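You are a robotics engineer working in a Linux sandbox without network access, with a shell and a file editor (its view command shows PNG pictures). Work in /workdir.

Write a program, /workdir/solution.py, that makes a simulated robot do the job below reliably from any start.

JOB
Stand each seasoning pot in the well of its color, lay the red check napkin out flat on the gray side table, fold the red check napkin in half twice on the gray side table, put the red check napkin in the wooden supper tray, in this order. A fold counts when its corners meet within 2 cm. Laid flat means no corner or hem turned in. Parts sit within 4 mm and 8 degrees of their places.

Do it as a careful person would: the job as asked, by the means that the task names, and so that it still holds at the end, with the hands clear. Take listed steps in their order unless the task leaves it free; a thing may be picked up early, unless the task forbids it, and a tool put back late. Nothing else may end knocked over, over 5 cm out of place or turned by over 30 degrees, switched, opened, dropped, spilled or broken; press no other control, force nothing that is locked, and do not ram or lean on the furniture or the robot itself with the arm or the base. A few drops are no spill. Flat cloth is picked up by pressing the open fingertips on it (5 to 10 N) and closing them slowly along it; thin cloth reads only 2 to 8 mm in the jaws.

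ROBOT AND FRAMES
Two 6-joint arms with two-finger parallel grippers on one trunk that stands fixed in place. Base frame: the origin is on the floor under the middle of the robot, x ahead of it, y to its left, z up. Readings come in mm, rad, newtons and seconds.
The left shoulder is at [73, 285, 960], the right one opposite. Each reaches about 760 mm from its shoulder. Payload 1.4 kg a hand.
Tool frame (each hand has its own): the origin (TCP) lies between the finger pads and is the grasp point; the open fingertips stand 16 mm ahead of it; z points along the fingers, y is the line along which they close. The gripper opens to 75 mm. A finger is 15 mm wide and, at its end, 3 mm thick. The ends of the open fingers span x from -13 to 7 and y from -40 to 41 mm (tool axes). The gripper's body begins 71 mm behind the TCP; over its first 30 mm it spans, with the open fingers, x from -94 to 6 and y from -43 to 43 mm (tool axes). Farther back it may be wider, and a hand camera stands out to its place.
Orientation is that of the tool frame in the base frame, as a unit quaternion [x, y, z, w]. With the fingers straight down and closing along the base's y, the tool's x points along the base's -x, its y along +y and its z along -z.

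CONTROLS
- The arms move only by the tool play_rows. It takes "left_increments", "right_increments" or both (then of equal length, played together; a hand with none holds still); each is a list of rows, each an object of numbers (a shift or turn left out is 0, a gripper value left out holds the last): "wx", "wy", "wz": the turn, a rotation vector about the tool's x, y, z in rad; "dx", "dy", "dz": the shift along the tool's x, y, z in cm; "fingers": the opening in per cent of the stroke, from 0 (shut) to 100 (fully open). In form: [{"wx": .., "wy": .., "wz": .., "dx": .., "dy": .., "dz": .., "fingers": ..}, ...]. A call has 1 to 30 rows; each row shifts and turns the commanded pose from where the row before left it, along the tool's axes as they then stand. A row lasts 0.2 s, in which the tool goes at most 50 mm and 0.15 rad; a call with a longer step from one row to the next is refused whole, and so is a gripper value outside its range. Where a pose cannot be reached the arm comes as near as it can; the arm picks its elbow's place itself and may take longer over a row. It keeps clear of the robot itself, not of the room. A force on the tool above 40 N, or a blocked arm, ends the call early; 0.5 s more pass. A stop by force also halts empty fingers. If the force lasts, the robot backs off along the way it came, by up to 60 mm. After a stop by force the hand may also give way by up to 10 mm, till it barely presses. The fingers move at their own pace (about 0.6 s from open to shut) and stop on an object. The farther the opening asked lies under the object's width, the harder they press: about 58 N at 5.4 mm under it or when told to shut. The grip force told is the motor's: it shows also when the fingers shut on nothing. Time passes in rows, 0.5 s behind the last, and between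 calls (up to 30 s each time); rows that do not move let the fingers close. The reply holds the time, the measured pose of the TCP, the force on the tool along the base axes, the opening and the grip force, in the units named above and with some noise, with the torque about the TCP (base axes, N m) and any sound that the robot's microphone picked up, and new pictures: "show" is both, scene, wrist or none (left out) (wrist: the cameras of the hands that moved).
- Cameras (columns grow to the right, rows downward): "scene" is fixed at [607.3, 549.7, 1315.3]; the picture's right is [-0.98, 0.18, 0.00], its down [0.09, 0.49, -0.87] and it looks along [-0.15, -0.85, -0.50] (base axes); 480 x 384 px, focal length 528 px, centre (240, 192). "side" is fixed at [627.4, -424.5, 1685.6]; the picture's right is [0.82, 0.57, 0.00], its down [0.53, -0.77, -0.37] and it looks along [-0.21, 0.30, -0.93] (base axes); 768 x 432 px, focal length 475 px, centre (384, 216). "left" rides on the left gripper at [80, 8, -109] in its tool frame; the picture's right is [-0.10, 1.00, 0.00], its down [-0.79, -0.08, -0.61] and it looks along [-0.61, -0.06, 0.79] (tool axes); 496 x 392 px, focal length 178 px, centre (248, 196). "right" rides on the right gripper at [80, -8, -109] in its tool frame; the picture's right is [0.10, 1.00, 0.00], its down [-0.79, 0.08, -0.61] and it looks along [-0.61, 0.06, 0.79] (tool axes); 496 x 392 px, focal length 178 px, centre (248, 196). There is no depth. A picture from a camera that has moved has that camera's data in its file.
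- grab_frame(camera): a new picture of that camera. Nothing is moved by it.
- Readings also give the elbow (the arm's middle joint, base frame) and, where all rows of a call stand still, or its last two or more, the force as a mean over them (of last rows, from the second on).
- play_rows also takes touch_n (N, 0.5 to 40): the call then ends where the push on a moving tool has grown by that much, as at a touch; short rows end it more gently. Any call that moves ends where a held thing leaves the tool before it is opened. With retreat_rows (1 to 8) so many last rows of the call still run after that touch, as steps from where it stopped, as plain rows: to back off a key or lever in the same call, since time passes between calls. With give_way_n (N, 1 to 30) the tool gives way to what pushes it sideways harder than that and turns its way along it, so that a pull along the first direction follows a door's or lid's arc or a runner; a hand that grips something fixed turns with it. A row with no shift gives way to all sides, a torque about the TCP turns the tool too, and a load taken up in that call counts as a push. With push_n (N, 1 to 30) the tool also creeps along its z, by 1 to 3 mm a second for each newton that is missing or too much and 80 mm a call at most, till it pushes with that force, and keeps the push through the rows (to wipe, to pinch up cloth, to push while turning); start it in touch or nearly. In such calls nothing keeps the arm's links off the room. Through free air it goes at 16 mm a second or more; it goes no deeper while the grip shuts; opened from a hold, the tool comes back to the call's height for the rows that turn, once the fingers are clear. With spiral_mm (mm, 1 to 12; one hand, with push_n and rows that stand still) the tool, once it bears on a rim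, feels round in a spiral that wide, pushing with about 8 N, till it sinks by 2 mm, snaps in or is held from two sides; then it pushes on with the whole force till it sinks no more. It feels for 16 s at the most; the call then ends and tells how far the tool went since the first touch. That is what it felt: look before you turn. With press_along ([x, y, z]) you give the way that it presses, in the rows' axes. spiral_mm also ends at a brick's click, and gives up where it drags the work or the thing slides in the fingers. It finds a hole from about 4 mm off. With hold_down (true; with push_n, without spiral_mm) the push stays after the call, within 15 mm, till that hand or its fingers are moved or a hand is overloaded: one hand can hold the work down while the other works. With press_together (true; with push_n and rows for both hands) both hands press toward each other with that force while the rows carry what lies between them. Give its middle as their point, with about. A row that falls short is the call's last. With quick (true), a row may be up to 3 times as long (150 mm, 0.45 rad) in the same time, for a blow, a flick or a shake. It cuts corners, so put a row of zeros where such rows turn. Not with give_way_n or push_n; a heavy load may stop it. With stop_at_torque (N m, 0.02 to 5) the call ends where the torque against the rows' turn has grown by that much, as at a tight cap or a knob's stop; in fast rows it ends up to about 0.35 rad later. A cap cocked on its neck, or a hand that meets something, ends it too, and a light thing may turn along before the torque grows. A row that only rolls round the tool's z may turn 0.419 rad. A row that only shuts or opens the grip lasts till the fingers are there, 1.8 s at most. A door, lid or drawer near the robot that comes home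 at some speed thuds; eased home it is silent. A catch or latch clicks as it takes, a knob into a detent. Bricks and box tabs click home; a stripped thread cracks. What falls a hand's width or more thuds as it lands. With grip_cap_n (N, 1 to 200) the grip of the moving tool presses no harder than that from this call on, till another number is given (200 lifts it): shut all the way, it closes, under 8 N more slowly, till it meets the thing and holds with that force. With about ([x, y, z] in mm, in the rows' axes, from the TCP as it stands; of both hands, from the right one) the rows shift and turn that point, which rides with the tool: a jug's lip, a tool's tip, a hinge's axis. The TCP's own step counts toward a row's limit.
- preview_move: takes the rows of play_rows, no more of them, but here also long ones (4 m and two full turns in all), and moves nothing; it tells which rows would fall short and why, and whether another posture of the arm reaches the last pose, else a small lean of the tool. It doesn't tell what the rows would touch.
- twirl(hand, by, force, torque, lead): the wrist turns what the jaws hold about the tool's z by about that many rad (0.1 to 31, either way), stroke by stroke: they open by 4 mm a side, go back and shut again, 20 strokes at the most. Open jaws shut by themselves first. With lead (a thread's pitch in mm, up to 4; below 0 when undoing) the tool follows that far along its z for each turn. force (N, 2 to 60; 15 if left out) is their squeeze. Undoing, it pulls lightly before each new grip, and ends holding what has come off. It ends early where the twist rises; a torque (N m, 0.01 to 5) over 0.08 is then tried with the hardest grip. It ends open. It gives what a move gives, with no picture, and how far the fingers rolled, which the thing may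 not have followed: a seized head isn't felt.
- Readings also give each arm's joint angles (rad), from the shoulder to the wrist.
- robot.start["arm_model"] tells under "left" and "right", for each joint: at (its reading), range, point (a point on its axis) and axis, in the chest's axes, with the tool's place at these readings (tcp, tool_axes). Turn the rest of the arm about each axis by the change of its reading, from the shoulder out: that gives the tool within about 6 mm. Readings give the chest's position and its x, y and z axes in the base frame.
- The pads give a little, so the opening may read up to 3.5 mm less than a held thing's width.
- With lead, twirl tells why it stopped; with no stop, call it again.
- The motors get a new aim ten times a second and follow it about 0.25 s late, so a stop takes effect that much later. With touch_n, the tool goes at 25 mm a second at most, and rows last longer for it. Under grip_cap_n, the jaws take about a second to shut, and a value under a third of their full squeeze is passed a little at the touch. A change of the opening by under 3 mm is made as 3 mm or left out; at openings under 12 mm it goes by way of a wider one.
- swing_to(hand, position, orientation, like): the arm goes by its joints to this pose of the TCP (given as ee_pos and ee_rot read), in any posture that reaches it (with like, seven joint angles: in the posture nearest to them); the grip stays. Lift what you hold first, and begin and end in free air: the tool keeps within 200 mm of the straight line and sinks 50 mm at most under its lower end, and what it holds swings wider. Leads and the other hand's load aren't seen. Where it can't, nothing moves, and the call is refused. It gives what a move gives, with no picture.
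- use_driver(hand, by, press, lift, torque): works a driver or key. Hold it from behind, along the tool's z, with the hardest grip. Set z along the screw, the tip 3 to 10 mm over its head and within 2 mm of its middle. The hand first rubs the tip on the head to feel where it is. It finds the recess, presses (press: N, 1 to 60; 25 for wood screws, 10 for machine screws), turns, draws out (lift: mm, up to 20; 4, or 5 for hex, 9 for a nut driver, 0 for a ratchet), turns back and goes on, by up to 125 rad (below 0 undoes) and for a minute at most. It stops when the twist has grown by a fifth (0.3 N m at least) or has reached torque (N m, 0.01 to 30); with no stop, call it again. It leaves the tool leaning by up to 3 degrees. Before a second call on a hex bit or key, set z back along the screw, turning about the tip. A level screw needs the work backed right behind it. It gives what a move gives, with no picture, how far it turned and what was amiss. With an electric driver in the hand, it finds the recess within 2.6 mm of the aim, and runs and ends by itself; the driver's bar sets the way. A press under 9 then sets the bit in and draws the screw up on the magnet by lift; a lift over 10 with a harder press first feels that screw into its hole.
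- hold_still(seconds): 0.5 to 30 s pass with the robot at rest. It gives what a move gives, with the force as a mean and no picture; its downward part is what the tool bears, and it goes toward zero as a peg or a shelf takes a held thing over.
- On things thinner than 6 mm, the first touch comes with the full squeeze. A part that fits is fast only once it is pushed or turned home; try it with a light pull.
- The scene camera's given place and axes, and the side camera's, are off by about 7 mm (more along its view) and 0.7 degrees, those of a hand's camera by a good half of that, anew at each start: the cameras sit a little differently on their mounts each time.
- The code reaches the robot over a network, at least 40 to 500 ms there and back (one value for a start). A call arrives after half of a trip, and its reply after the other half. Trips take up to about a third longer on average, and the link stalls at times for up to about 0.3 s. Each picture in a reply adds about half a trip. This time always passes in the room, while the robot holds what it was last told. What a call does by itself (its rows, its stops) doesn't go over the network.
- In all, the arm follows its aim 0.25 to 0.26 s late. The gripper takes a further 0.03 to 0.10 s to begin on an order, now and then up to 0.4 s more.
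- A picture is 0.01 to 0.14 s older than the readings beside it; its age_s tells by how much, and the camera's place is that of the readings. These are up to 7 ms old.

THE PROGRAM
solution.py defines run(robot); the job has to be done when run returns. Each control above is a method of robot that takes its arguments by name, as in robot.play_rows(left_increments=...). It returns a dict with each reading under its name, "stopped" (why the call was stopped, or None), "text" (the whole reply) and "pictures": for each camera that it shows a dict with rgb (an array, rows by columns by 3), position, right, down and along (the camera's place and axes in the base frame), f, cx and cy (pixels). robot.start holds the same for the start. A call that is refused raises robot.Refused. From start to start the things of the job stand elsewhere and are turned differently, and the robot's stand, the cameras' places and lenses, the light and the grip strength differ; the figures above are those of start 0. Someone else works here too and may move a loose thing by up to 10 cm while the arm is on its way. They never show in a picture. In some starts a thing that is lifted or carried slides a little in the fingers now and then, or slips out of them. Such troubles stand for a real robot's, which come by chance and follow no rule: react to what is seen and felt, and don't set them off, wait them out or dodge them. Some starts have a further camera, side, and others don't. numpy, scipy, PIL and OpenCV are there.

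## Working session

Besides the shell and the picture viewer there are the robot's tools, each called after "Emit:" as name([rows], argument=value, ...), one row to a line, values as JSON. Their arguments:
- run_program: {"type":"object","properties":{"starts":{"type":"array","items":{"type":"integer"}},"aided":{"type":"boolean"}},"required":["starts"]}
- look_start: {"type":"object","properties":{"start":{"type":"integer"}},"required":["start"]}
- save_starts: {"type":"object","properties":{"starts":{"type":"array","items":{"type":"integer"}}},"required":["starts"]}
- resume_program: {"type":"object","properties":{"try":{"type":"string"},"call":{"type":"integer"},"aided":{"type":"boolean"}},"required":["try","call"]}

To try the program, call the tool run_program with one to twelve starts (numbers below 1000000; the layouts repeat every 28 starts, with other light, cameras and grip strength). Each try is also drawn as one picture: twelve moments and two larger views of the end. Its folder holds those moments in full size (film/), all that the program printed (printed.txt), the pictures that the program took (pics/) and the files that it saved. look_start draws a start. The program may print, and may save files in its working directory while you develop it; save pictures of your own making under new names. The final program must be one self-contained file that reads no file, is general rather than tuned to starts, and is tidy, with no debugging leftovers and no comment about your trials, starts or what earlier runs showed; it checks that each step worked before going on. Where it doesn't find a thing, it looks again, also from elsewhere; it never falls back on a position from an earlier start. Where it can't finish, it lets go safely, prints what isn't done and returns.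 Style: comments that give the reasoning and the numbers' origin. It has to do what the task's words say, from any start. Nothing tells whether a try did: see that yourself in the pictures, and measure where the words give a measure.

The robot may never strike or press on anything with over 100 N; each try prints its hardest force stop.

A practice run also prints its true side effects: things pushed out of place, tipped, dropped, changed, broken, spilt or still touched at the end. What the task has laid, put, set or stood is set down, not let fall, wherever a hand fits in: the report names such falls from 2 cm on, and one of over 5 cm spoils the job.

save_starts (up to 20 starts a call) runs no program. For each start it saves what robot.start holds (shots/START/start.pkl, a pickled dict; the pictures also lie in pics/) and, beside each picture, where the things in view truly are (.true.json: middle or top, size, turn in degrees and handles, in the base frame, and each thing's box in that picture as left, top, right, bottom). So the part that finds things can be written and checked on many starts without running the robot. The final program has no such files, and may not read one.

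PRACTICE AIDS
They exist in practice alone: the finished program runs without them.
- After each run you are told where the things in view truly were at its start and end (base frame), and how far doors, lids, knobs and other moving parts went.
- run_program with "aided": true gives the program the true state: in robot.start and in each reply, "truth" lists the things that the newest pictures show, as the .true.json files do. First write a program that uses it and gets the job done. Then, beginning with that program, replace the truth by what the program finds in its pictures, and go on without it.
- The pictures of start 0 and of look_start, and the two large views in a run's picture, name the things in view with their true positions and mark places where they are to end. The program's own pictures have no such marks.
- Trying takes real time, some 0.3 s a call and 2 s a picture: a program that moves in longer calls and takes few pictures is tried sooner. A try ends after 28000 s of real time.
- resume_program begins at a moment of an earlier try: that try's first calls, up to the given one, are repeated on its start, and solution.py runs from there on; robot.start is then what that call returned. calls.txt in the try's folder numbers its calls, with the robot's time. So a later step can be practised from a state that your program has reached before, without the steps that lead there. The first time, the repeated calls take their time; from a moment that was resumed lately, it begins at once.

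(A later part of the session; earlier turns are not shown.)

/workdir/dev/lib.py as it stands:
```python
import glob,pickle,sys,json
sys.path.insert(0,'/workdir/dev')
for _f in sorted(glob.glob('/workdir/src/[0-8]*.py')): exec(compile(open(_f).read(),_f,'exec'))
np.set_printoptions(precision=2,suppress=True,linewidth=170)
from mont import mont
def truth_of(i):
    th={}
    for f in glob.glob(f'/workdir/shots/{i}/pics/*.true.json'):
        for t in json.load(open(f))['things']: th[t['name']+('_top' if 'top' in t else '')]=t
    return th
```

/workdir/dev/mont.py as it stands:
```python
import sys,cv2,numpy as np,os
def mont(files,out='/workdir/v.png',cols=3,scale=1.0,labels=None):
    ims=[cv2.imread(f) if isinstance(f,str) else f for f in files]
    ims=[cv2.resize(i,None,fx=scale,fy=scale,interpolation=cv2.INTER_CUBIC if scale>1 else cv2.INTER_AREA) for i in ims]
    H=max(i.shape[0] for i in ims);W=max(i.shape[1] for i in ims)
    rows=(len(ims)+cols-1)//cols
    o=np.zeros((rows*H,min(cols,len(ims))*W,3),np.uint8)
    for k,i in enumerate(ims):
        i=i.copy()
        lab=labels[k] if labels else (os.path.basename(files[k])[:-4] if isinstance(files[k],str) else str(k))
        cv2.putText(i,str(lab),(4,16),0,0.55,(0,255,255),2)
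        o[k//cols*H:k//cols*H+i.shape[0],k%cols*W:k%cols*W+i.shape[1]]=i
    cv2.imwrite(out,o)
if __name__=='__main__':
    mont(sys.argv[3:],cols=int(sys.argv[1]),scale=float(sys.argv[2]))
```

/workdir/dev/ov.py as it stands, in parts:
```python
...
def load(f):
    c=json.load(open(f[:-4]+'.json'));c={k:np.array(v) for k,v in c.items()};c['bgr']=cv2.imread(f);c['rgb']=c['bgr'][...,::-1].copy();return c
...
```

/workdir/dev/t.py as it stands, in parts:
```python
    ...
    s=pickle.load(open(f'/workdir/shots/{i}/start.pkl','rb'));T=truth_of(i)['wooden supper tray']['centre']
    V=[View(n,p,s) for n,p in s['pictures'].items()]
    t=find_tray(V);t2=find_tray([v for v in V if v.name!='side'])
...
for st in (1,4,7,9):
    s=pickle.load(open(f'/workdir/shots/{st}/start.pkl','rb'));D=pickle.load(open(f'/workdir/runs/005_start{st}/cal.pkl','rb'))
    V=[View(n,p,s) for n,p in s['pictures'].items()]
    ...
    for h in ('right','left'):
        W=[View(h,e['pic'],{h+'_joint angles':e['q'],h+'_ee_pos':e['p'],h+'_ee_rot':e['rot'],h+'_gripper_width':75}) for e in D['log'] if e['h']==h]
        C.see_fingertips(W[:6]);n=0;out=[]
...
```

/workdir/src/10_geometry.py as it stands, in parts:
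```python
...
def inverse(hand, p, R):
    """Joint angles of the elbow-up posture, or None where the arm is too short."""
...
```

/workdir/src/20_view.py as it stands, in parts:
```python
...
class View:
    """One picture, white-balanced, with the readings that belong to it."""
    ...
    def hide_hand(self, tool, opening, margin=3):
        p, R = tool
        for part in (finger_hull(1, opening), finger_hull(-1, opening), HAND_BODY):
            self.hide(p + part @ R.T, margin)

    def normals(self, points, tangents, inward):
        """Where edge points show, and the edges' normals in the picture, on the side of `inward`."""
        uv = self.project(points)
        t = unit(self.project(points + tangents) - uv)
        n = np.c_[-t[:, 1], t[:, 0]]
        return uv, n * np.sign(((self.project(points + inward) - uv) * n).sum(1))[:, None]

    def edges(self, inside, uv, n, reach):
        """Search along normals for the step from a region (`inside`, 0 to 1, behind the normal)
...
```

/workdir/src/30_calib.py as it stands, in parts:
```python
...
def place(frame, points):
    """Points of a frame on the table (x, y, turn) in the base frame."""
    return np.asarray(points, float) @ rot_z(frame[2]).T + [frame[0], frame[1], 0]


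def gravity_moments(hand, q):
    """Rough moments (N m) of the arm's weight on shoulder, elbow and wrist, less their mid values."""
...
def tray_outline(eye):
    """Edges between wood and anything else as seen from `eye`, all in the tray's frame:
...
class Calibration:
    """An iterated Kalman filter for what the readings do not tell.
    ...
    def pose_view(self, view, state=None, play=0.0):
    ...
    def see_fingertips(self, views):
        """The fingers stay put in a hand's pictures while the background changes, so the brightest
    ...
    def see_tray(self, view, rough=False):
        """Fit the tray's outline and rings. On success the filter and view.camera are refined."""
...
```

```bash
cd /workdir/dev; cat > t2.py <<'E'
from lib import *
from scipy.optimize import least_squares
# batch analysis with the tray at its true place
OBS=[]
for st in (1,4,7,9):
    s=pickle.load(open(f'/workdir/shots/{st}/start.pkl','rb'));D=pickle.load(open(f'/workdir/runs/005_start{st}/cal.pkl','rb'))
    C=Calibration(np.r_[D['tray'],0.],list(s['pictures']));C.cov[:3,:3]*=1e-6
    for h in ('right','left'):
        W=[View(h,e['pic'],{h+'_joint angles':e['q'],h+'_ee_pos':e['p'],h+'_ee_rot':e['rot'],h+'_gripper_width':75}) for e in D['log'] if e['h']==h]
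        C.see_fingertips(W[:6]);n=0;C.PLAY=Calibration.PLAY*2
        for v in W:
            C.pose_view(v);v.hide_hand(v.tool,75);ok=C.see_tray(v,n<2);n+=ok
        x=C.state[C.slots[h]];print(st,h,np.degrees(x[:12]),x[12:15],x[15]*100)
        prev=None
        for v in W:
            s0,c0=C.state.copy(),C.cov.copy()
            if C.see_tray(v) and h=='right':
                qt=inverse(h,*v.tool);OBS.append((st,v.joints,qt-v.joints,gravity_moments(h,v.joints),np.sign(v.joints-prev) if prev is not None else 0*qt))
                pts,t,o=tray_outline(v.camera[0]-at(C.tray,0));uv,nn=v.normals(place(C.tray,pts),t,o);e,f=v.edges(v.wood,uv,nn,2);r=((e-uv)*nn).sum(1)
                OBS[-1]+=([np.median(r[a:b][f[a:b]]) if f[a:b].sum()>5 else np.nan for a,b in ((0,28),(28,56),(56,84),(84,112),(112,136),(136,160),(160,184),(184,208))],)
            C.state,C.cov=s0,c0;prev=v.joints
print('edge bias',np.nanmean([o[5] for o in OBS],0),np.nanstd([o[5] for o in OBS],0))
import matplotlib;matplotlib.use('Agg');import matplotlib.pyplot as plt
fig,ax=plt.subplots(4,6,figsize=(18,10))
for i,st in enumerate((1,4,7,9)):
    O=[o for o in OBS if o[0]==st]
    for j in range(6): ax[i,j].scatter([o[1][j] for o in O],[np.degrees(o[2][j]) for o in O],c=[o[4][j] for o in O],cmap='coolwarm')
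plt.tight_layout();plt.savefig('/workdir/v.png',dpi=80)
E
python3 t2.py
```

```text
1 right [-0.69 -0.02 -0.26  1.2  -1.53 -1.67 -0.04  0.04  0.05  0.05  0.04 -0.02] [ 5.64 -2.06 -5.68] -1.062862842989497
1 left [-1.   -0.07  0.72  2.02  1.08  3.66  0.01  0.01  0.09 -0.02 -0.36  0.04] [-6.71  1.62 12.54] -0.4651290755635702
4 right [ 0.51 -2.29  2.77 -2.82  1.16  2.18  0.15  0.01  0.11 -0.2  -0.67  0.22] [-3.4  -4.16 -0.22] -1.5429729035765347
4 left [-1.53  0.12  1.02  2.97 -1.6   4.81  0.03  0.01  0.04  0.39  0.11 -0.02] [ 2.72 -1.21 -4.4 ] -1.1797693359074368
7 right [-0.12 -1.32  1.58 -1.4  -0.95 -1.68  0.07  0.02  0.06 -0.22 -0.26 -0.22] [-3.5  -2.06  6.98] -0.9640087326338267
7 left [ 0.67 -0.6   1.24 -0.92  1.8  -0.78  0.03  0.02  0.01  0.03 -0.27 -0.03] [2.02 1.18 4.84] -0.9527717845036825
9 right [ 0.96  2.1  -2.56  4.42  0.9   0.8  -0.14  0.08  0.12  0.15 -0.29 -0.12] [ 0.37 -3.38 -2.34] -0.6604162066781297
9 left [ 1.13 -2.56  2.79 -3.5  -0.76 -1.31 -0.02  0.01 -0.1   0.07 -0.93  0.06] [-2.66 -3.95  6.39] -1.582624716466795
edge bias [-0.14 -0.18 -0.11 -0.61 -0.25 -0.45 -0.4  -0.49] [0.19 0.09 0.13 0.15 0.33 0.45 0.63 0.65]Traceback (most recent call last):
  File "/workdir/dev/t2.py", line 23, in <module>
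    import matplotlib;matplotlib.use('Agg');import matplotlib.pyplot as plt
    ^^^^^^^^^^^^^^^^^
ModuleNotFoundError: No module named 'matplotlib'
```

```bash
cd /workdir; ls; ls src dev runs; cat src/10_geometry.py
```

```text
dev
m_scene0.png
m_scene1.png
m_side0.png
m_side1.png
pics
runs
shots
solution.py
src
start0
summ.py
summ2.py
v.png
v1.png
v2.png
v3.png
dev:
base0.py
calfit.pkl
calfit.py
calmodel.py
heaps.py
kin.py
kin0.py
lib.py
mont.py
ov.py
t.py
t2.py
vis0.py

runs:
003_start0
004_start10
005_start1
005_start4
005_start7
005_start9

src:
10_geometry.py
20_view.py
30_calib.py
import cv2
import numpy as np
from scipy.spatial.transform import Rotation

# ---------------------------------------------------------------- dimensions
# All lengths are in mm. The sizes of the things were measured once, in pictures of them.
TABLE_Z = 740.0
TRAY_HALF = np.array([144.0, 114.0])   # outside; the wells are at the -x end
TRAY_RIM_Z, TRAY_FLOOR_Z, RING_Z = 764.0, 745.0, 762.0
RING_RADIUS = 24.5
WELLS = np.array([[-111.2, (k - 1.5) * 54.33, RING_Z] for k in range(4)])
POT_RADIUS, POT_HEIGHT = 17.0, 57.0

# The arms, from robot.start["arm_model"]; its third joint is fixed and is left out.
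SIDE = {"left": 1, "right": -1}
JOINT_MIN = np.array([-2.58, -1.535, 0.45, -1.535, 0.035, -2.059])   # 0.45: elbow nearly straight
JOINT_MAX = np.array([2.58, 2.059, 3.054, 1.535, 3.106, 2.059])
UPPER_ARM, FOREARM, WRIST_LINK = 264.0, np.array([245.0, 0, 60]), 74.0
WRIST_TO_TCP = np.array([-44.0, 0, -166.3])
DOWN = np.diag([-1.0, 1, -1])          # fingers straight down, closing along y
UP = np.array([0.0, 0, 1])


class Trouble(Exception):
    """A step cannot be done as planned."""


# ------------------------------------------------------------------ geometry
def rot(v):
    return cv2.Rodrigues(np.asarray(v, float))[0]


def rotvec(R):
    return Rotation.from_matrix(R).as_rotvec()


def rot_x(a):
    return rot([a, 0, 0])


def rot_y(a):
    return rot([0, a, 0])


def rot_z(a):
    return rot([0, 0, a])


def unit(v):
    v = np.asarray(v, float)
    return v / (np.linalg.norm(v, axis=-1, keepdims=True) + 1e-9)


def ramp(x, zero, one):
    return np.clip((x - zero) / (one - zero), 0, 1)


def at(xy, z):
    return np.array([xy[0], xy[1], z], float)


def aim(heading, lean=0.0):
    """Tool orientation with a level closing line: the fingers lean from straight down
    towards `heading` (both in degrees), and the camera is on the side they lean away from."""
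    return rot_z(np.radians(heading)) @ rot_y(-np.radians(lean)) @ DOWN


def arm_base(hand):
    return np.array([60.0, 300.0 * SIDE[hand], 960.0])


def forward(hand, q):
    """TCP position and orientation, and the places of shoulder, elbow and the two wrist joints."""
    s = -SIDE[hand]
    R = rot_z(s * q[0])
    joints = [arm_base(hand) + 20 * R[:, 0]]
    for turn, link in ((q[1], UPPER_ARM * UP), (q[2] - np.pi / 2, FOREARM),
                       (q[3] - np.pi / 2, -WRIST_LINK * UP)):
        R = R @ rot_y(turn)
        joints.append(joints[-1] + R @ link)
    R = R @ rot_x(-s * (q[4] - np.pi / 2)) @ rot_z(-s * q[5])
    return joints[-1] + R @ WRIST_TO_TCP, R @ DOWN, np.array(joints)


def inverse(hand, p, R):
    """Joint angles of the elbow-up posture, or None where the arm is too short."""
    s = -SIDE[hand]
    M = R @ DOWN
    wrist = p - M @ WRIST_TO_TCP - arm_base(hand)
    heading = np.arctan2(wrist[1], wrist[0])
    N = rot_z(-heading) @ M
    pitch = np.arctan2(N[0, 2], N[2, 2])
    r = np.hypot(wrist[0], wrist[1]) - 20 + WRIST_LINK * np.sin(pitch)
    z = wrist[2] + WRIST_LINK * np.cos(pitch)
    a, b, c = UPPER_ARM, np.linalg.norm(FOREARM), np.hypot(r, z)
    if not 50 < c < a + b:
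        return None
    shoulder = np.arctan2(r, z) - np.arccos((a * a + c * c - b * b) / (2 * a * c))
    elbow = np.arccos((c * c - a * a - b * b) / (2 * a * b)) + np.arctan2(FOREARM[2], FOREARM[0])
    return np.array([s * heading, shoulder, elbow, pitch - shoulder - elbow + np.pi,
                     np.pi / 2 + s * np.arcsin(np.clip(N[1, 2], -1, 1)),
                     -s * np.arctan2(N[1, 0], N[1, 1])])


def between(a, b, t):
    """The pose at fraction t of the straight way from pose a to pose b."""
    return a[0] + t * (b[0] - a[0]), a[1] @ rot(t * rotvec(a[1].T @ b[1]))


def finger_hull(sign, opening):
    """Corners of one wedge-shaped finger in the tool frame."""
    half = opening / 2
    return np.array([[7, half, 16], [7, half + 3, 16], [-13, half, 16], [-13, half + 3, 16],
                     [7, half, -65], [7, half + 29, -58], [-94, half, -71],
                     [-94, half + 7, -71]]) * [1, sign, 1]


HAND_BODY = np.array([[x, y, z] for x, z in ((-94, -68), (8, -68), (0, -130)) for y in (-56, 56)], float)
```

```bash
cd /workdir; cat src/20_view.py src/30_calib.py
```

```text
# ------------------------------------------------------------------ pictures
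def sample(image, uv):
    """Bilinear look-up at picture points of any shape; zero outside the picture."""
    flat = np.clip(np.asarray(uv, np.float32).reshape(-1, 2) - 0.5, -1e4, 1e4)
    padded = np.zeros((-(-max(len(flat), 1) // 1000) * 1000, 2), np.float32)
    padded[:len(flat)] = flat
    values = cv2.remap(image, padded.reshape(-1, 1000, 2), None, cv2.INTER_LINEAR)
    return values.reshape((-1,) + image.shape[2:])[:len(flat)].reshape(np.shape(uv)[:-1] + image.shape[2:])


def project(camera, points):
    p, R, f, centre = camera
    d = (np.asarray(points, float) - p) @ R
    return centre + f * d[..., :2] / np.maximum(d[..., 2:], 1e-3)


def chroma(image):
    """log(R/G) and log(G/B): colour that does not depend on how brightly a thing is lit."""
    log = np.log(np.maximum(image, 1))
    return log[..., 0] - log[..., 1], log[..., 1] - log[..., 2]


class View:
    """One picture, white-balanced, with the readings that belong to it."""

    def __init__(self, name, picture, reading):
        self.name = name
        image = picture["rgb"].astype(np.float32) + 4
        u, v = chroma(image)
        # The table and the walls are gray and fill most of every picture.
        gray = (abs(u) < 0.25) & (abs(v) < 0.25) & (image[..., 1] > 55)
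        if gray.sum() > 500:
            image *= np.exp([-np.median(u[gray]), 0, np.median(v[gray])]).astype(np.float32)
        self.image = image
        u, v = chroma(cv2.GaussianBlur(image, (0, 0), 0.7))
        # The tray's wood has u about 0.4 and v about 0.6; red things have v near 0.
        self.wood = (ramp(v, 0.22, 0.36) * ramp(u, 0.08, 0.2) * ramp(u - v, 0.3, 0.12)).astype(np.float32)
        axes = np.array([picture["right"], picture["down"], picture["along"]], float).T
        self.told = (np.array(picture["position"], float), Rotation.from_matrix(axes).as_matrix(),
                     picture["f"], np.array([picture["cx"], picture["cy"]]))
        self.camera = self.told
        self.free = np.ones(image.shape[:2], np.float32)
        if name in SIDE:
            self.joints = np.delete(reading[name + "_joint angles"], 2)
            self.read = read_pose(reading, name)
            self.tool = self.read
            self.opening = reading[name + "_gripper_width"]

    def project(self, points):
        return project(self.camera, points)

    def on_plane(self, uv, z):
        p, R, f, centre = self.camera
        uv = (np.asarray(uv, float) - centre) / f
        ray = np.concatenate([uv, np.ones(uv.shape[:-1] + (1,))], -1) @ R.T
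        return p + ray * (z - p[2]) / np.minimum(ray[..., 2:], -1e-3)

    def hide(self, points, margin=3):
        """Mark the outline of a convex body as not to be looked at."""
        p, R = self.camera[:2]
        if np.all((points - p) @ R[:, 2] > 5):
            hull = cv2.convexHull(np.clip(self.project(points), -5e3, 5e3).astype(np.int32))
            cv2.fillConvexPoly(self.free, hull, 0)
            cv2.polylines(self.free, [hull], True, 0, 2 * margin)

    def hide_hand(self, tool, opening, margin=3):
        p, R = tool
        for part in (finger_hull(1, opening), finger_hull(-1, opening), HAND_BODY):
            self.hide(p + part @ R.T, margin)

    def normals(self, points, tangents, inward):
        """Where edge points show, and the edges' normals in the picture, on the side of `inward`."""
        uv = self.project(points)
        t = unit(self.project(points + tangents) - uv)
        n = np.c_[-t[:, 1], t[:, 0]]
        return uv, n * np.sign(((self.project(points + inward) - uv) * n).sum(1))[:, None]

    def edges(self, inside, uv, n, reach):
        """Search along normals for the step from a region (`inside`, 0 to 1, behind the normal)
        to anything else. Returns the sub-pixel places and which were found."""
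        s = np.arange(-reach - 2, reach + 2.01, 0.5)
        line = uv[:, None] + s[None, :, None] * n[:, None]
        colour, region, free = sample(self.image, line), sample(inside, line), sample(self.free, line) > 0.99
        i = np.arange(4, len(s) - 4)
        step = np.linalg.norm(colour[:, i + 1] - colour[:, i - 1], axis=2) / (colour[:, i].mean(2) + 20)
        score = (step * np.maximum(region[:, i - 4], region[:, i - 3])
                 * (1 - np.minimum(region[:, i + 4], region[:, i + 3]))
                 * free[:, i - 4] * free[:, i + 4] * np.exp(-0.5 * (s[i] / reach) ** 2))
        k = i[score.argmax(1)]
        # The edge lies where the colour has gone half of the way from one side to the other.
        piece = colour[np.arange(len(uv))[:, None], k[:, None] + np.arange(-3, 4)]
        change = piece[:, -1] - piece[:, 0]
        gone = ((piece - piece[:, :1]) * change[:, None]).sum(2) / ((change ** 2).sum(1)[:, None] + 1e-6)
        offset = s[k] + 1.25 - 0.5 * np.clip(gone[:, 1:-1], 0, 1).sum(1)
        return uv + offset[:, None] * n, score.max(1) > 0.04


def read_pose(reading, hand):
    return np.array(reading[hand + "_ee_pos"], float), Rotation.from_quat(reading[hand + "_ee_rot"]).as_matrix()


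# ---------------------------------------------------------- self-calibration
def place(frame, points):
    """Points of a frame on the table (x, y, turn) in the base frame."""
    return np.asarray(points, float) @ rot_z(frame[2]).T + [frame[0], frame[1], 0]


def gravity_moments(hand, q):
    """Rough moments (N m) of the arm's weight on shoulder, elbow and wrist, less their mid values."""
    p, R, joints = forward(hand, q)
    out = unit(np.r_[joints[0, :2] - arm_base(hand)[:2], 0])
    weights = np.array([joints[:2].mean(0), joints[1:3].mean(0), joints[2], p + R @ [-40, 0, -130]]) @ out
    newtons = np.array([12.0, 10, 4, 11])
    return np.array([newtons[k:] @ (weights[k:] - joints[j] @ out) for j, k in ((0, 0), (1, 1), (2, 3))]) / 1e3 - [9, 5, 0]


def tray_outline(eye):
    """Edges between wood and anything else as seen from `eye`, all in the tray's frame:
    points, tangents, and the direction away from the wood. The four rings come first."""
    a = np.linspace(0, 2 * np.pi, 28, endpoint=False)
    out = np.c_[np.cos(a), np.sin(a), 0 * a]
    parts = [(well + RING_RADIUS * out, np.cross(UP, out), -out) for well in WELLS]
    for axis in (0, 1):
        for sign in (-1, 1):
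            n, t = sign * np.eye(3)[axis], np.eye(3)[1 - axis]
            # A wall that faces the camera shows its foot against the table, any other its rim.
            z = TABLE_Z if eye @ n > TRAY_HALF[axis] else TRAY_RIM_Z
            s = np.linspace(-1, 1, 24)[:, None] * (TRAY_HALF[1 - axis] - 4)
            parts.append((n * TRAY_HALF[axis] + s * t + z * UP, np.tile(t, (24, 1)), np.tile(n, (24, 1))))
    return [np.vstack(x) for x in zip(*parts)]


def tray_template(step):
    """Grid points in the tray's frame, weighted +1 where wood should be and less than 0 around."""
    grid = np.mgrid[-176:177:step, -144:145:step].reshape(2, -1).T.astype(float)
    in_ring = np.linalg.norm(grid[:, None] - WELLS[:, :2], axis=2).min(1) < RING_RADIUS
    weight = np.where((abs(grid) < TRAY_HALF).all(1), np.where(in_ring, -0.3, 1), -1)
    return np.c_[grid, np.full(len(grid), 757.0)], weight


class Calibration:
    """An iterated Kalman filter for what the readings do not tell.

    The arms are off by degrees, mostly through fixed offsets of the joints and through sag.
    Every picture of the tray, whose shape is known, refines those, the cameras' mounts and
    the tray's place together. Pictures of the fingertips tie each camera to its hand.
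    """

    # Spreads before any picture. An arm has 6 joint offsets (rad), 3 sags (rad per N m),
    # its camera's turn (rad) and shift (mm) on the mount, and the scale of the focal length.
    ARM = [0.012, 0.02, 0.025, 0.035, 0.035, 0.045] + [0.002, 0.003, 0.006] + [0.007] * 3 + [4] * 3 + [0.007]
    FIXED = [0.012] * 3 + [8] * 3
    TRAY = [25, 25, 0.05]
    PLAY = np.radians([0.15, 0.15, 0.15, 0.25, 0.25, 0.25])   # of the joints, anew in each picture

    def __init__(self, tray, cameras):
        self.slots, spread = {}, list(self.TRAY)
        for name in cameras:
            part = self.ARM if name in SIDE else self.FIXED
            self.slots[name] = np.arange(len(spread), len(spread) + len(part))
            spread += part
        self.spread = np.array(spread)
        self.state = np.r_[tray, np.zeros(len(spread) - 3)]
        self.cov = np.eye(len(spread))   # in units of self.spread

    @property
    def tray(self):
        return self.state[:3]

    def joint_error(self, hand, q, state=None):
        x = (self.state if state is None else state)[self.slots[hand]]
        return x[:6] + np.r_[0, x[6:9] * gravity_moments(hand, q), 0, 0]

    def true_tool(self, hand, q, read, state=None, play=0.0):
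        p0, R0, _ = forward(hand, q)
        p1, R1, _ = forward(hand, q + self.joint_error(hand, q, state) + play)
        return read[0] + p1 - p0, R1 @ R0.T @ read[1]

    def read_joints(self, hand, pose):
        """The joint readings at which the hand truly has this pose, or None."""
        q = inverse(hand, *pose)
        return None if q is None else q - self.joint_error(hand, q)

    def pose_view(self, view, state=None, play=0.0):
        state = self.state if state is None else state
        x = state[self.slots[view.name]]
        p, R, f, centre = view.told
        if view.name in SIDE:
            view.tool = tp, tR = self.true_tool(view.name, view.joints, view.read, state, play)
            rp, rR = view.read
            view.camera = (tp + tR @ (rR.T @ (p - rp) + x[12:15]), tR @ rot(x[9:12]) @ rR.T @ R,
                           f * (1 + x[15]), centre)
        else:
            view.camera = (p + x[3:], rot(x[:3]) @ R, f, centre)

    def _solve(self, name, residual, noise, guess, robust=np.inf):
        """Gauss-Newton steps on state and joint play (both in units of their spreads, counted
        from the present state). Returns them, their covariance and the last residuals."""
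        n = len(self.state)
        prior = np.eye(n + 6)
        prior[:n, :n] = np.linalg.inv(self.cov)
        active = np.r_[0:3, self.slots[name], n:n + 6 * (name in SIDE)]

        def evaluate(y):
            return residual(self.state + y[:n] * self.spread, y[n:] * self.PLAY)

        y = guess.copy()
        for _ in range(2):
            r = evaluate(y)
            J = np.zeros((len(r), n + 6))
            for i in active:
                J[:, i] = (evaluate(y + 1e-3 * np.eye(n + 6)[i]) - r) * 1e3
            w = 1 / (1 + (r / robust) ** 2) / noise ** 2
            info = J.T @ (J * w[:, None]) + prior
            y -= np.linalg.solve(info, J.T @ (w * r) + prior @ y)
        return y, np.linalg.inv(info)[:n, :n], evaluate(y)

    def _accept(self, y, cov):
        self.state = self.state + y[:len(self.state)] * self.spread
        self.cov = cov

    def observe(self, name, residual, noise):
        """Take in a direct measurement; `residual` is a function of state and joint play."""
        self._accept(*self._solve(name, residual, noise, np.zeros(len(self.state) + 6))[:2])

    def see_fingertips(self, views):
        """The fingers stay put in a hand's pictures while the background changes, so the brightest
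        of several pictures shows their dark tips crisply."""
        view = views[-1]
        bright = np.max([v.image.mean(2) for v in views], axis=0)
        tips = np.array([[5.8, y, 15.5] for y in (-39.0, 39.0)])
        found = []
        for u, v in project(view.told, view.read[0] + tips @ view.read[1].T).astype(int):
            patch = cv2.resize(bright[v - 16:v + 24, u - 20:u + 20], None, fx=4, fy=4)
            dark = patch < (np.percentile(patch[-30:], 15) + np.median(patch[:30])) / 2
            _, labels, stats, _ = cv2.connectedComponentsWithStats(dark.astype(np.uint8))
            rows, cols = np.nonzero(labels == 1 + stats[1:, 4].argmax())
            found.append([u - 20 + (cols[rows < rows.min() + 6].mean() + 0.5) / 4, v - 16 + rows.min() / 4])

        def residual(state, play):
            self.pose_view(view, state)
            return (view.project(view.tool[0] + tips @ view.tool[1].T) - found).ravel()

        if abs(residual(self.state, 0)).max() < 15:
            self.observe(view.name, residual, 0.5)

    def _coarse_turn(self, view):
        """The turn of the camera that lays the tray's shape best on the wood in the picture."""
        points, weight = tray_template(8)
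        points = place(self.tray, points)
        wood = cv2.GaussianBlur(view.wood, (0, 0), 1.5) * view.free
        p, R, f, centre = view.camera
        turns = np.radians(np.mgrid[-9:9.1:1.5, -9:9.1:1.5, -6:6.1:3].reshape(3, -1).T)
        score = [sample(wood, project((p, R @ rot(t), f, centre), points)) @ weight - 1500 * t @ t for t in turns]
        return R @ rot(turns[np.argmax(score)])

    def see_tray(self, view, rough=False):
        """Fit the tray's outline and rings. On success the filter and view.camera are refined."""
        n = len(self.state)
        y, tray = np.zeros(n + 6), self.tray
        self.pose_view(view)
        if rough:
            view.camera = (view.camera[0], self._coarse_turn(view)) + view.camera[2:]
        for reach in (10, 6, 3, 2) if rough else (5, 3, 2):
            eye = rot_z(-tray[2]) @ (view.camera[0] - at(tray, 0))
            points, tangents, outward = tray_outline(eye)
            turn = rot_z(tray[2]).T
            uv, normal = view.normals(place(tray, points), tangents @ turn, outward @ turn)
            edge, found = view.edges(view.wood, uv, normal, reach)
            # A search that is wider than a ring would catch the wrong side of it.
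            ring_size = np.ptp(uv[:112].reshape(4, 28, 2), axis=1).min(1).repeat(28)
            found[:112] &= ring_size > 4 * reach
            if found.sum() < 30:
                self.pose_view(view)
                return False

            def residual(state, play):
                self.pose_view(view, state, play)
                return ((view.project(place(state, points[found])) - edge[found]) * normal[found]).sum(1)

            # Errors of neighbouring edge points go together, so each counts for little.
            y, cov, r = self._solve(view.name, residual, 0.75 * reach, y, 0.3 * reach if reach < 10 else 30)
            tray = self.tray + y[:3] * self.spread[:3]
        visible = sample(view.free, uv) > 0.99
        visible[:112] &= ring_size > 4 * reach
        surprise = y[:n] @ np.linalg.solve(self.cov, y[:n]) + y[n:] @ y[n:]
        view.stats = (int(found.sum()), int(visible.sum()), int((abs(r) < 1).sum()), round(float(np.median(abs(r))), 2), round(surprise))
        if (abs(r) < 1).sum() < 0.55 * visible.sum() or surprise > 60:
            self.pose_view(view)
            return False
        self._accept(y, cov)
        return True


def find_tray(views):
    """The tray's rough place (x, y, turn), from the wood that all pictures show on the table's level."""
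    step = 8
    grid = np.stack(np.mgrid[0:1000:step, -1000:1000:step], -1)
    points = np.concatenate([grid, np.full(grid.shape[:2] + (1,), 757)], -1)
    # The fixed cameras know their places better than the hands do.
    wood = sum(sample(v.wood, v.project(points)) * (0.3 if v.name in SIDE else 1) for v in views)
    weight = tray_template(step)[1].reshape(45, 37).astype(np.float32)
    best = (0, None)
    for turn in range(-20, 21, 4):
        kernel = cv2.warpAffine(np.pad(weight, 8), cv2.getRotationMatrix2D((26, 30), turn, 1), (53, 61))
        score = cv2.filter2D(wood.astype(np.float32), -1, kernel, borderType=cv2.BORDER_CONSTANT)
        i = np.unravel_index(score.argmax(), score.shape)
        if score[i] > best[0]:
            best = (score[i], np.r_[grid[i], np.radians(turn)])
    # A third of the tray's 1000 grid points must have shown wood.
    return best[1] if best[0] > 300 else None
```

```bash
cd /workdir; cat dev/lib.py dev/base0.py dev/mont.py dev/t.py; cat solution.py | head -120
```

```text
import glob,pickle,sys,json
sys.path.insert(0,'/workdir/dev')
for _f in sorted(glob.glob('/workdir/src/[0-8]*.py')): exec(compile(open(_f).read(),_f,'exec'))
np.set_printoptions(precision=2,suppress=True,linewidth=170)
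from mont import mont
def truth_of(i):
    th={}
    for f in glob.glob(f'/workdir/shots/{i}/pics/*.true.json'):
        for t in json.load(open(f))['things']: th[t['name']+('_top' if 'top' in t else '')]=t
    return th
import time, json, pickle
import numpy as np
from scipy.spatial.transform import Rotation as Ro
np.set_printoptions(precision=1,suppress=True,linewidth=160)

def pose_of(r,h):
    return np.array(r[h+'_ee_pos'],float), Ro.from_quat(r[h+'_ee_rot']).as_matrix()
def aim(az,tilt=0.,roll=0.):
    R0=np.diag([-1.,1,-1])
    return Ro.from_euler('z',az,degrees=True).as_matrix()@Ro.from_euler('y',-tilt,degrees=True).as_matrix()@R0@Ro.from_euler('z',roll,degrees=True).as_matrix()
def rows_between(p0,R0,p1,R1,step=40,turn=.12,fingers=None,n=None):
    rv=Ro.from_matrix(R0.T@R1).as_rotvec()
    n=n or max(1,int(np.ceil(max(np.linalg.norm(p1-p0)/step,np.linalg.norm(rv)/turn))))
    rows=[];R=R0
    for i in range(n):
        d=R.T@(p1-p0)/n/10;w=rv/n
        row=dict(dx=d[0],dy=d[1],dz=d[2],wx=w[0],wy=w[1],wz=w[2])
        if fingers is not None: row['fingers']=fingers
        rows.append({k:float(v) for k,v in row.items()});R=R@Ro.from_rotvec(w).as_matrix()
    return rows

class Dev:
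    def __init__(s,robot):
        s.rb=robot;s.r=robot.start;s.t0=time.time();s.truth=robot.start.get('truth')
    def pose(s,h): return pose_of(s.r,h)
    def play(s,tag='',**kw):
        r=s.rb.play_rows(**kw);s.r=r
        out=f"{tag} t={r['t']} real={time.time()-s.t0:.0f}"
        for h in ('left','right'):
            if h+'_increments' in kw: out+=f" | {h[0]} {r[h+'_ee_pos']} F={r[h+'_ft_force']} w={r[h+'_gripper_width']} g={r[h+'_grasp_force']}"
        print(out,r['stopped'] or '')
        extra=[l for l in r['text'].split('\n') if not l.startswith(('left_','right_','t:','chest','left joints','right joints'))]
        if extra: print('    ',extra)
        return r
    def go(s,left=None,right=None,step=40,turn=.12,fingers=None,tag='go',**kw):
        T={h:t for h,t in (('left',left),('right',right)) if t is not None}
        n=max(len(rows_between(*s.pose(h),np.array(t[0],float),t[1] if t[1] is not None else s.pose(h)[1],step,turn)) for h,t in T.items())
        rows={h:rows_between(*s.pose(h),np.array(t[0],float),t[1] if t[1] is not None else s.pose(h)[1],fingers=fingers,n=n) for h,t in T.items()}
        for i in range(0,n,30):
            k=dict(kw)
            if i+30<n: k.pop('show',None)
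            r=s.play(tag,**{h+'_increments':v[i:i+30] for h,v in rows.items()},**k)
            if r['stopped']: break
        return r
    def nap(s,cams=('scene','side')):
        t=None
        for c in cams:
            g=s.rb.grab_frame(camera=c)
            for x in g['truth']:
                if x['name']=='red check napkin': t=x
        if t: print('   NAP',t['own_corners'],t.get('lies_open'),t.get('top_z'),{k:v for k,v in t.items() if k not in('own_corners','lies_open','top_z','name','corners')})
        return t
import sys,cv2,numpy as np,os
def mont(files,out='/workdir/v.png',cols=3,scale=1.0,labels=None):
    ims=[cv2.imread(f) if isinstance(f,str) else f for f in files]
    ims=[cv2.resize(i,None,fx=scale,fy=scale,interpolation=cv2.INTER_CUBIC if scale>1 else cv2.INTER_AREA) for i in ims]
    H=max(i.shape[0] for i in ims);W=max(i.shape[1] for i in ims)
    rows=(len(ims)+cols-1)//cols
    o=np.zeros((rows*H,min(cols,len(ims))*W,3),np.uint8)
    for k,i in enumerate(ims):
        i=i.copy()
        lab=labels[k] if labels else (os.path.basename(files[k])[:-4] if isinstance(files[k],str) else str(k))
        cv2.putText(i,str(lab),(4,16),0,0.55,(0,255,255),2)
        o[k//cols*H:k//cols*H+i.shape[0],k%cols*W:k%cols*W+i.shape[1]]=i
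    cv2.imwrite(out,o)
if __name__=='__main__':
    mont(sys.argv[3:],cols=int(sys.argv[1]),scale=float(sys.argv[2]))
from lib import *
import time
for i in range(40):
    s=pickle.load(open(f'/workdir/shots/{i}/start.pkl','rb'));T=truth_of(i)['wooden supper tray']['centre']
    V=[View(n,p,s) for n,p in s['pictures'].items()]
    t=find_tray(V);t2=find_tray([v for v in V if v.name!='side'])
    print(i,t is not None and (t-[T[0],T[1],0]),t2 is not None and t2-[T[0],T[1],0],end=' | ' if i%2==0 else '\n')
for st in (1,4,7,9):
    s=pickle.load(open(f'/workdir/shots/{st}/start.pkl','rb'));D=pickle.load(open(f'/workdir/runs/005_start{st}/cal.pkl','rb'))
    V=[View(n,p,s) for n,p in s['pictures'].items()]
    C=Calibration(find_tray(V),list(s['pictures']));t0=time.time()
    for v in V:
        if v.name not in SIDE: print(v.name,C.see_tray(v,True),v.stats,end=' ')
    print(C.tray-[*D['tray'],0])
    for h in ('right','left'):
        W=[View(h,e['pic'],{h+'_joint angles':e['q'],h+'_ee_pos':e['p'],h+'_ee_rot':e['rot'],h+'_gripper_width':75}) for e in D['log'] if e['h']==h]
        C.see_fingertips(W[:6]);n=0;out=[]
        for v in W:
            C.pose_view(v);v.hide_hand(v.tool,75);v.stats=None
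            ok=C.see_tray(v,n<2);n+=ok;out.append(('+' if ok else '-')+str(v.stats and v.stats[2:]).replace(' ',''))
        x=C.state[C.slots[h]];print(h,' '.join(out));print('   ',np.degrees(x[:12]),x[12:15],x[15]*100,C.tray-[*D['tray'],0],round(time.time()-t0,1))
import time, json, pickle
import numpy as np
from scipy.spatial.transform import Rotation as Ro
np.set_printoptions(precision=1,suppress=True,linewidth=160)

def pose_of(r,h):
    return np.array(r[h+'_ee_pos'],float), Ro.from_quat(r[h+'_ee_rot']).as_matrix()
def aim(az,tilt=0.,roll=0.):
    R0=np.diag([-1.,1,-1])
    return Ro.from_euler('z',az,degrees=True).as_matrix()@Ro.from_euler('y',-tilt,degrees=True).as_matrix()@R0@Ro.from_euler('z',roll,degrees=True).as_matrix()
def rows_between(p0,R0,p1,R1,step=40,turn=.12,fingers=None,n=None):
    rv=Ro.from_matrix(R0.T@R1).as_rotvec()
    n=n or max(1,int(np.ceil(max(np.linalg.norm(p1-p0)/step,np.linalg.norm(rv)/turn))))
    rows=[];R=R0
    for i in range(n):
        d=R.T@(p1-p0)/n/10;w=rv/n
        row=dict(dx=d[0],dy=d[1],dz=d[2],wx=w[0],wy=w[1],wz=w[2])
        if fingers is not None: row['fingers']=fingers
        rows.append({k:float(v) for k,v in row.items()});R=R@Ro.from_rotvec(w).as_matrix()
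    return rows

class Dev:
    def __init__(s,robot):
        s.rb=robot;s.r=robot.start;s.t0=time.time();s.truth=robot.start.get('truth')
    def pose(s,h): return pose_of(s.r,h)
    def play(s,tag='',**kw):
        r=s.rb.play_rows(**kw);s.r=r
        out=f"{tag} t={r['t']} real={time.time()-s.t0:.0f}"
        for h in ('left','right'):
            if h+'_increments' in kw: out+=f" | {h[0]} {r[h+'_ee_pos']} F={r[h+'_ft_force']} w={r[h+'_gripper_width']} g={r[h+'_grasp_force']}"
        print(out,r['stopped'] or '')
        extra=[l for l in r['text'].split('\n') if not l.startswith(('left_','right_','t:','chest','left joints','right joints'))]
        if extra: print('    ',extra)
        return r
    def go(s,left=None,right=None,step=40,turn=.12,fingers=None,tag='go',**kw):
        T={h:t for h,t in (('left',left),('right',right)) if t is not None}
        n=max(len(rows_between(*s.pose(h),np.array(t[0],float),t[1] if t[1] is not None else s.pose(h)[1],step,turn)) for h,t in T.items())
        rows={h:rows_between(*s.pose(h),np.array(t[0],float),t[1] if t[1] is not None else s.pose(h)[1],fingers=fingers,n=n) for h,t in T.items()}
        for i in range(0,n,30):
            k=dict(kw)
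            if i+30<n: k.pop('show',None)
            r=s.play(tag,**{h+'_increments':v[i:i+30] for h,v in rows.items()},**k)
            if r['stopped']: break
        return r
    def nap(s,cams=('scene','side')):
        t=None
        for c in cams:
            g=s.rb.grab_frame(camera=c)
            for x in g['truth']:
                if x['name']=='red check napkin': t=x
        if t: print('   NAP',t['own_corners'],t.get('lies_open'),t.get('top_z'),{k:v for k,v in t.items() if k not in('own_corners','lies_open','top_z','name','corners')})
        return t
import numpy as np
from scipy.spatial.transform import Rotation as Ro
SIDE={'left':1,'right':-1}
LO=np.array([-2.58,-1.535,.035,-1.535,.035,-2.059]);HI=np.array([2.58,2.059,3.054,1.535,3.106,2.059])
def Rx(a): c,s=np.cos(a),np.sin(a);return np.array([[1,0,0],[0,c,-s],[0,s,c]])
def Ry(a): c,s=np.cos(a),np.sin(a);return np.array([[c,0,s],[0,1,0],[-s,0,c]])
def Rz(a): c,s=np.cos(a),np.sin(a);return np.array([[c,-s,0],[s,c,0],[0,0,1]])
DOWN=np.diag([-1.,1,-1])
def fk(h,q,links=False):
    s=-SIDE[h]
    R=Rz(s*q[0]);p=np.array([60,300*SIDE[h],960.])+R@[20,0,0];P=[p]
    R=R@Ry(q[1]);p=p+R@[0,0,264];P.append(p)
    R=R@Ry(np.pi/2-q[2])  if False else R@Ry(q[2]-np.pi/2);p=p+R@[245,0,60];P.append(p)
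    R=R@Ry(q[3]-np.pi/2);p=p+R@[0,0,-74];P.append(p)
    R=R@Rx(-s*(q[4]-np.pi/2))@Rz(-s*q[5]);p=p+R@[-44,0,-166.3]
    return (p,R@DOWN,np.array(P)) if links else (p,R@DOWN)
def ik(h,p,R):
    s=-SIDE[h];M=R@DOWN
    w=np.asarray(p,float)-M@[-44,0,-166.3]-[60,300*SIDE[h],960.]
    az=np.arctan2(w[1],w[0]);N=Rz(-az)@M
    phi=np.arctan2(N[0,2],N[2,2]);a=-np.arcsin(np.clip(N[1,2],-1,1));b=np.arctan2(N[1,0],N[1,1])
    r=np.hypot(w[0],w[1])-20+74*np.sin(phi);z=w[2]+74*np.cos(phi)
    L1,L2=264,np.hypot(245,60);d=np.hypot(r,z)
    if d>=L1+L2 or d<20: return None
    q1=np.arctan2(r,z)-np.arccos((L1**2+d*d-L2**2)/(2*L1*d))
    q2=np.arccos((d*d-L1**2-L2**2)/(2*L1*L2))+np.arctan2(60,245)
    return np.array([s*az,q1,q2,phi-q1-q2+np.pi,np.pi/2-s*a,-s*b])
def margin(h,p,R):
    q=ik(h,p,R)
    if q is None: return -1
    return min((q-LO).min(),(HI-q).min(),q[2]-.45)
def run(robot):
    d=Dev(robot)
    T={t['name']+('_top' if 'top' in t else ''):t for t in robot.start['truth']}
    tx,ty,_=T['wooden supper tray']['centre']
    rng=np.random.default_rng(int(robot.start['pictures']['scene']['position'][0]))
    log=[]
    def shot(h,p,R):
        r=d.go(**{h:(p,R)})
        r=robot.play_rows(**{h+'_increments':[{}]},show='wrist');d.r=r
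        log.append(dict(h=h,q=r[h+'_joint angles'],p=r[h+'_ee_pos'],rot=r[h+'_ee_rot'],F=r[h+'_ft_force'],pic=r['pictures'][h]))
    d.go(left=([250,300,1000],aim(0)))
    n=0
    while n<16:
        p=np.array([tx+rng.uniform(-200,20),ty+rng.uniform(0,300),rng.uniform(860,1000)])
        R=aim(rng.uniform(-50,30),rng.uniform(-10,35))@Rx(rng.uniform(-.2,.2))
        if margin('right',p,R)<.1: continue
        cam=p+R@[80,0,-109];al=R@[-.61,0,.79];v=np.array([tx-100,ty,750])-cam
        if cam[2]<870 or al@v/np.linalg.norm(v)<.75 or (R@[-.79,0,-.61])@v>0: continue
        shot('right',p,R);n+=1
    d.go(right=([280,ty,1020],aim(0,10)))
    d.go(right=([220,max(ty,-380)-20,1020],aim(0,10)))
    n=0
    while n<12:
        p=np.array([tx+rng.uniform(-200,0),ty+rng.uniform(240,400),rng.uniform(870,1000)])
        R=aim(rng.uniform(-90,-10),rng.uniform(0,40))@Rx(rng.uniform(-.2,.2))
        if margin('left',p,R)<.1: continue
        cam=p+R@[80,0,-109];al=R@[-.61,0,.79];v=np.array([tx-100,ty,750])-cam
        if cam[2]<870 or al@v/np.linalg.norm(v)<.7 or (R@[-.79,0,-.61])@v>30: continue
        shot('left',p,R);n+=1
    pickle.dump(dict(log=log,tray=(tx,ty),truth=robot.start['truth']),open('cal.pkl','wb'))
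```

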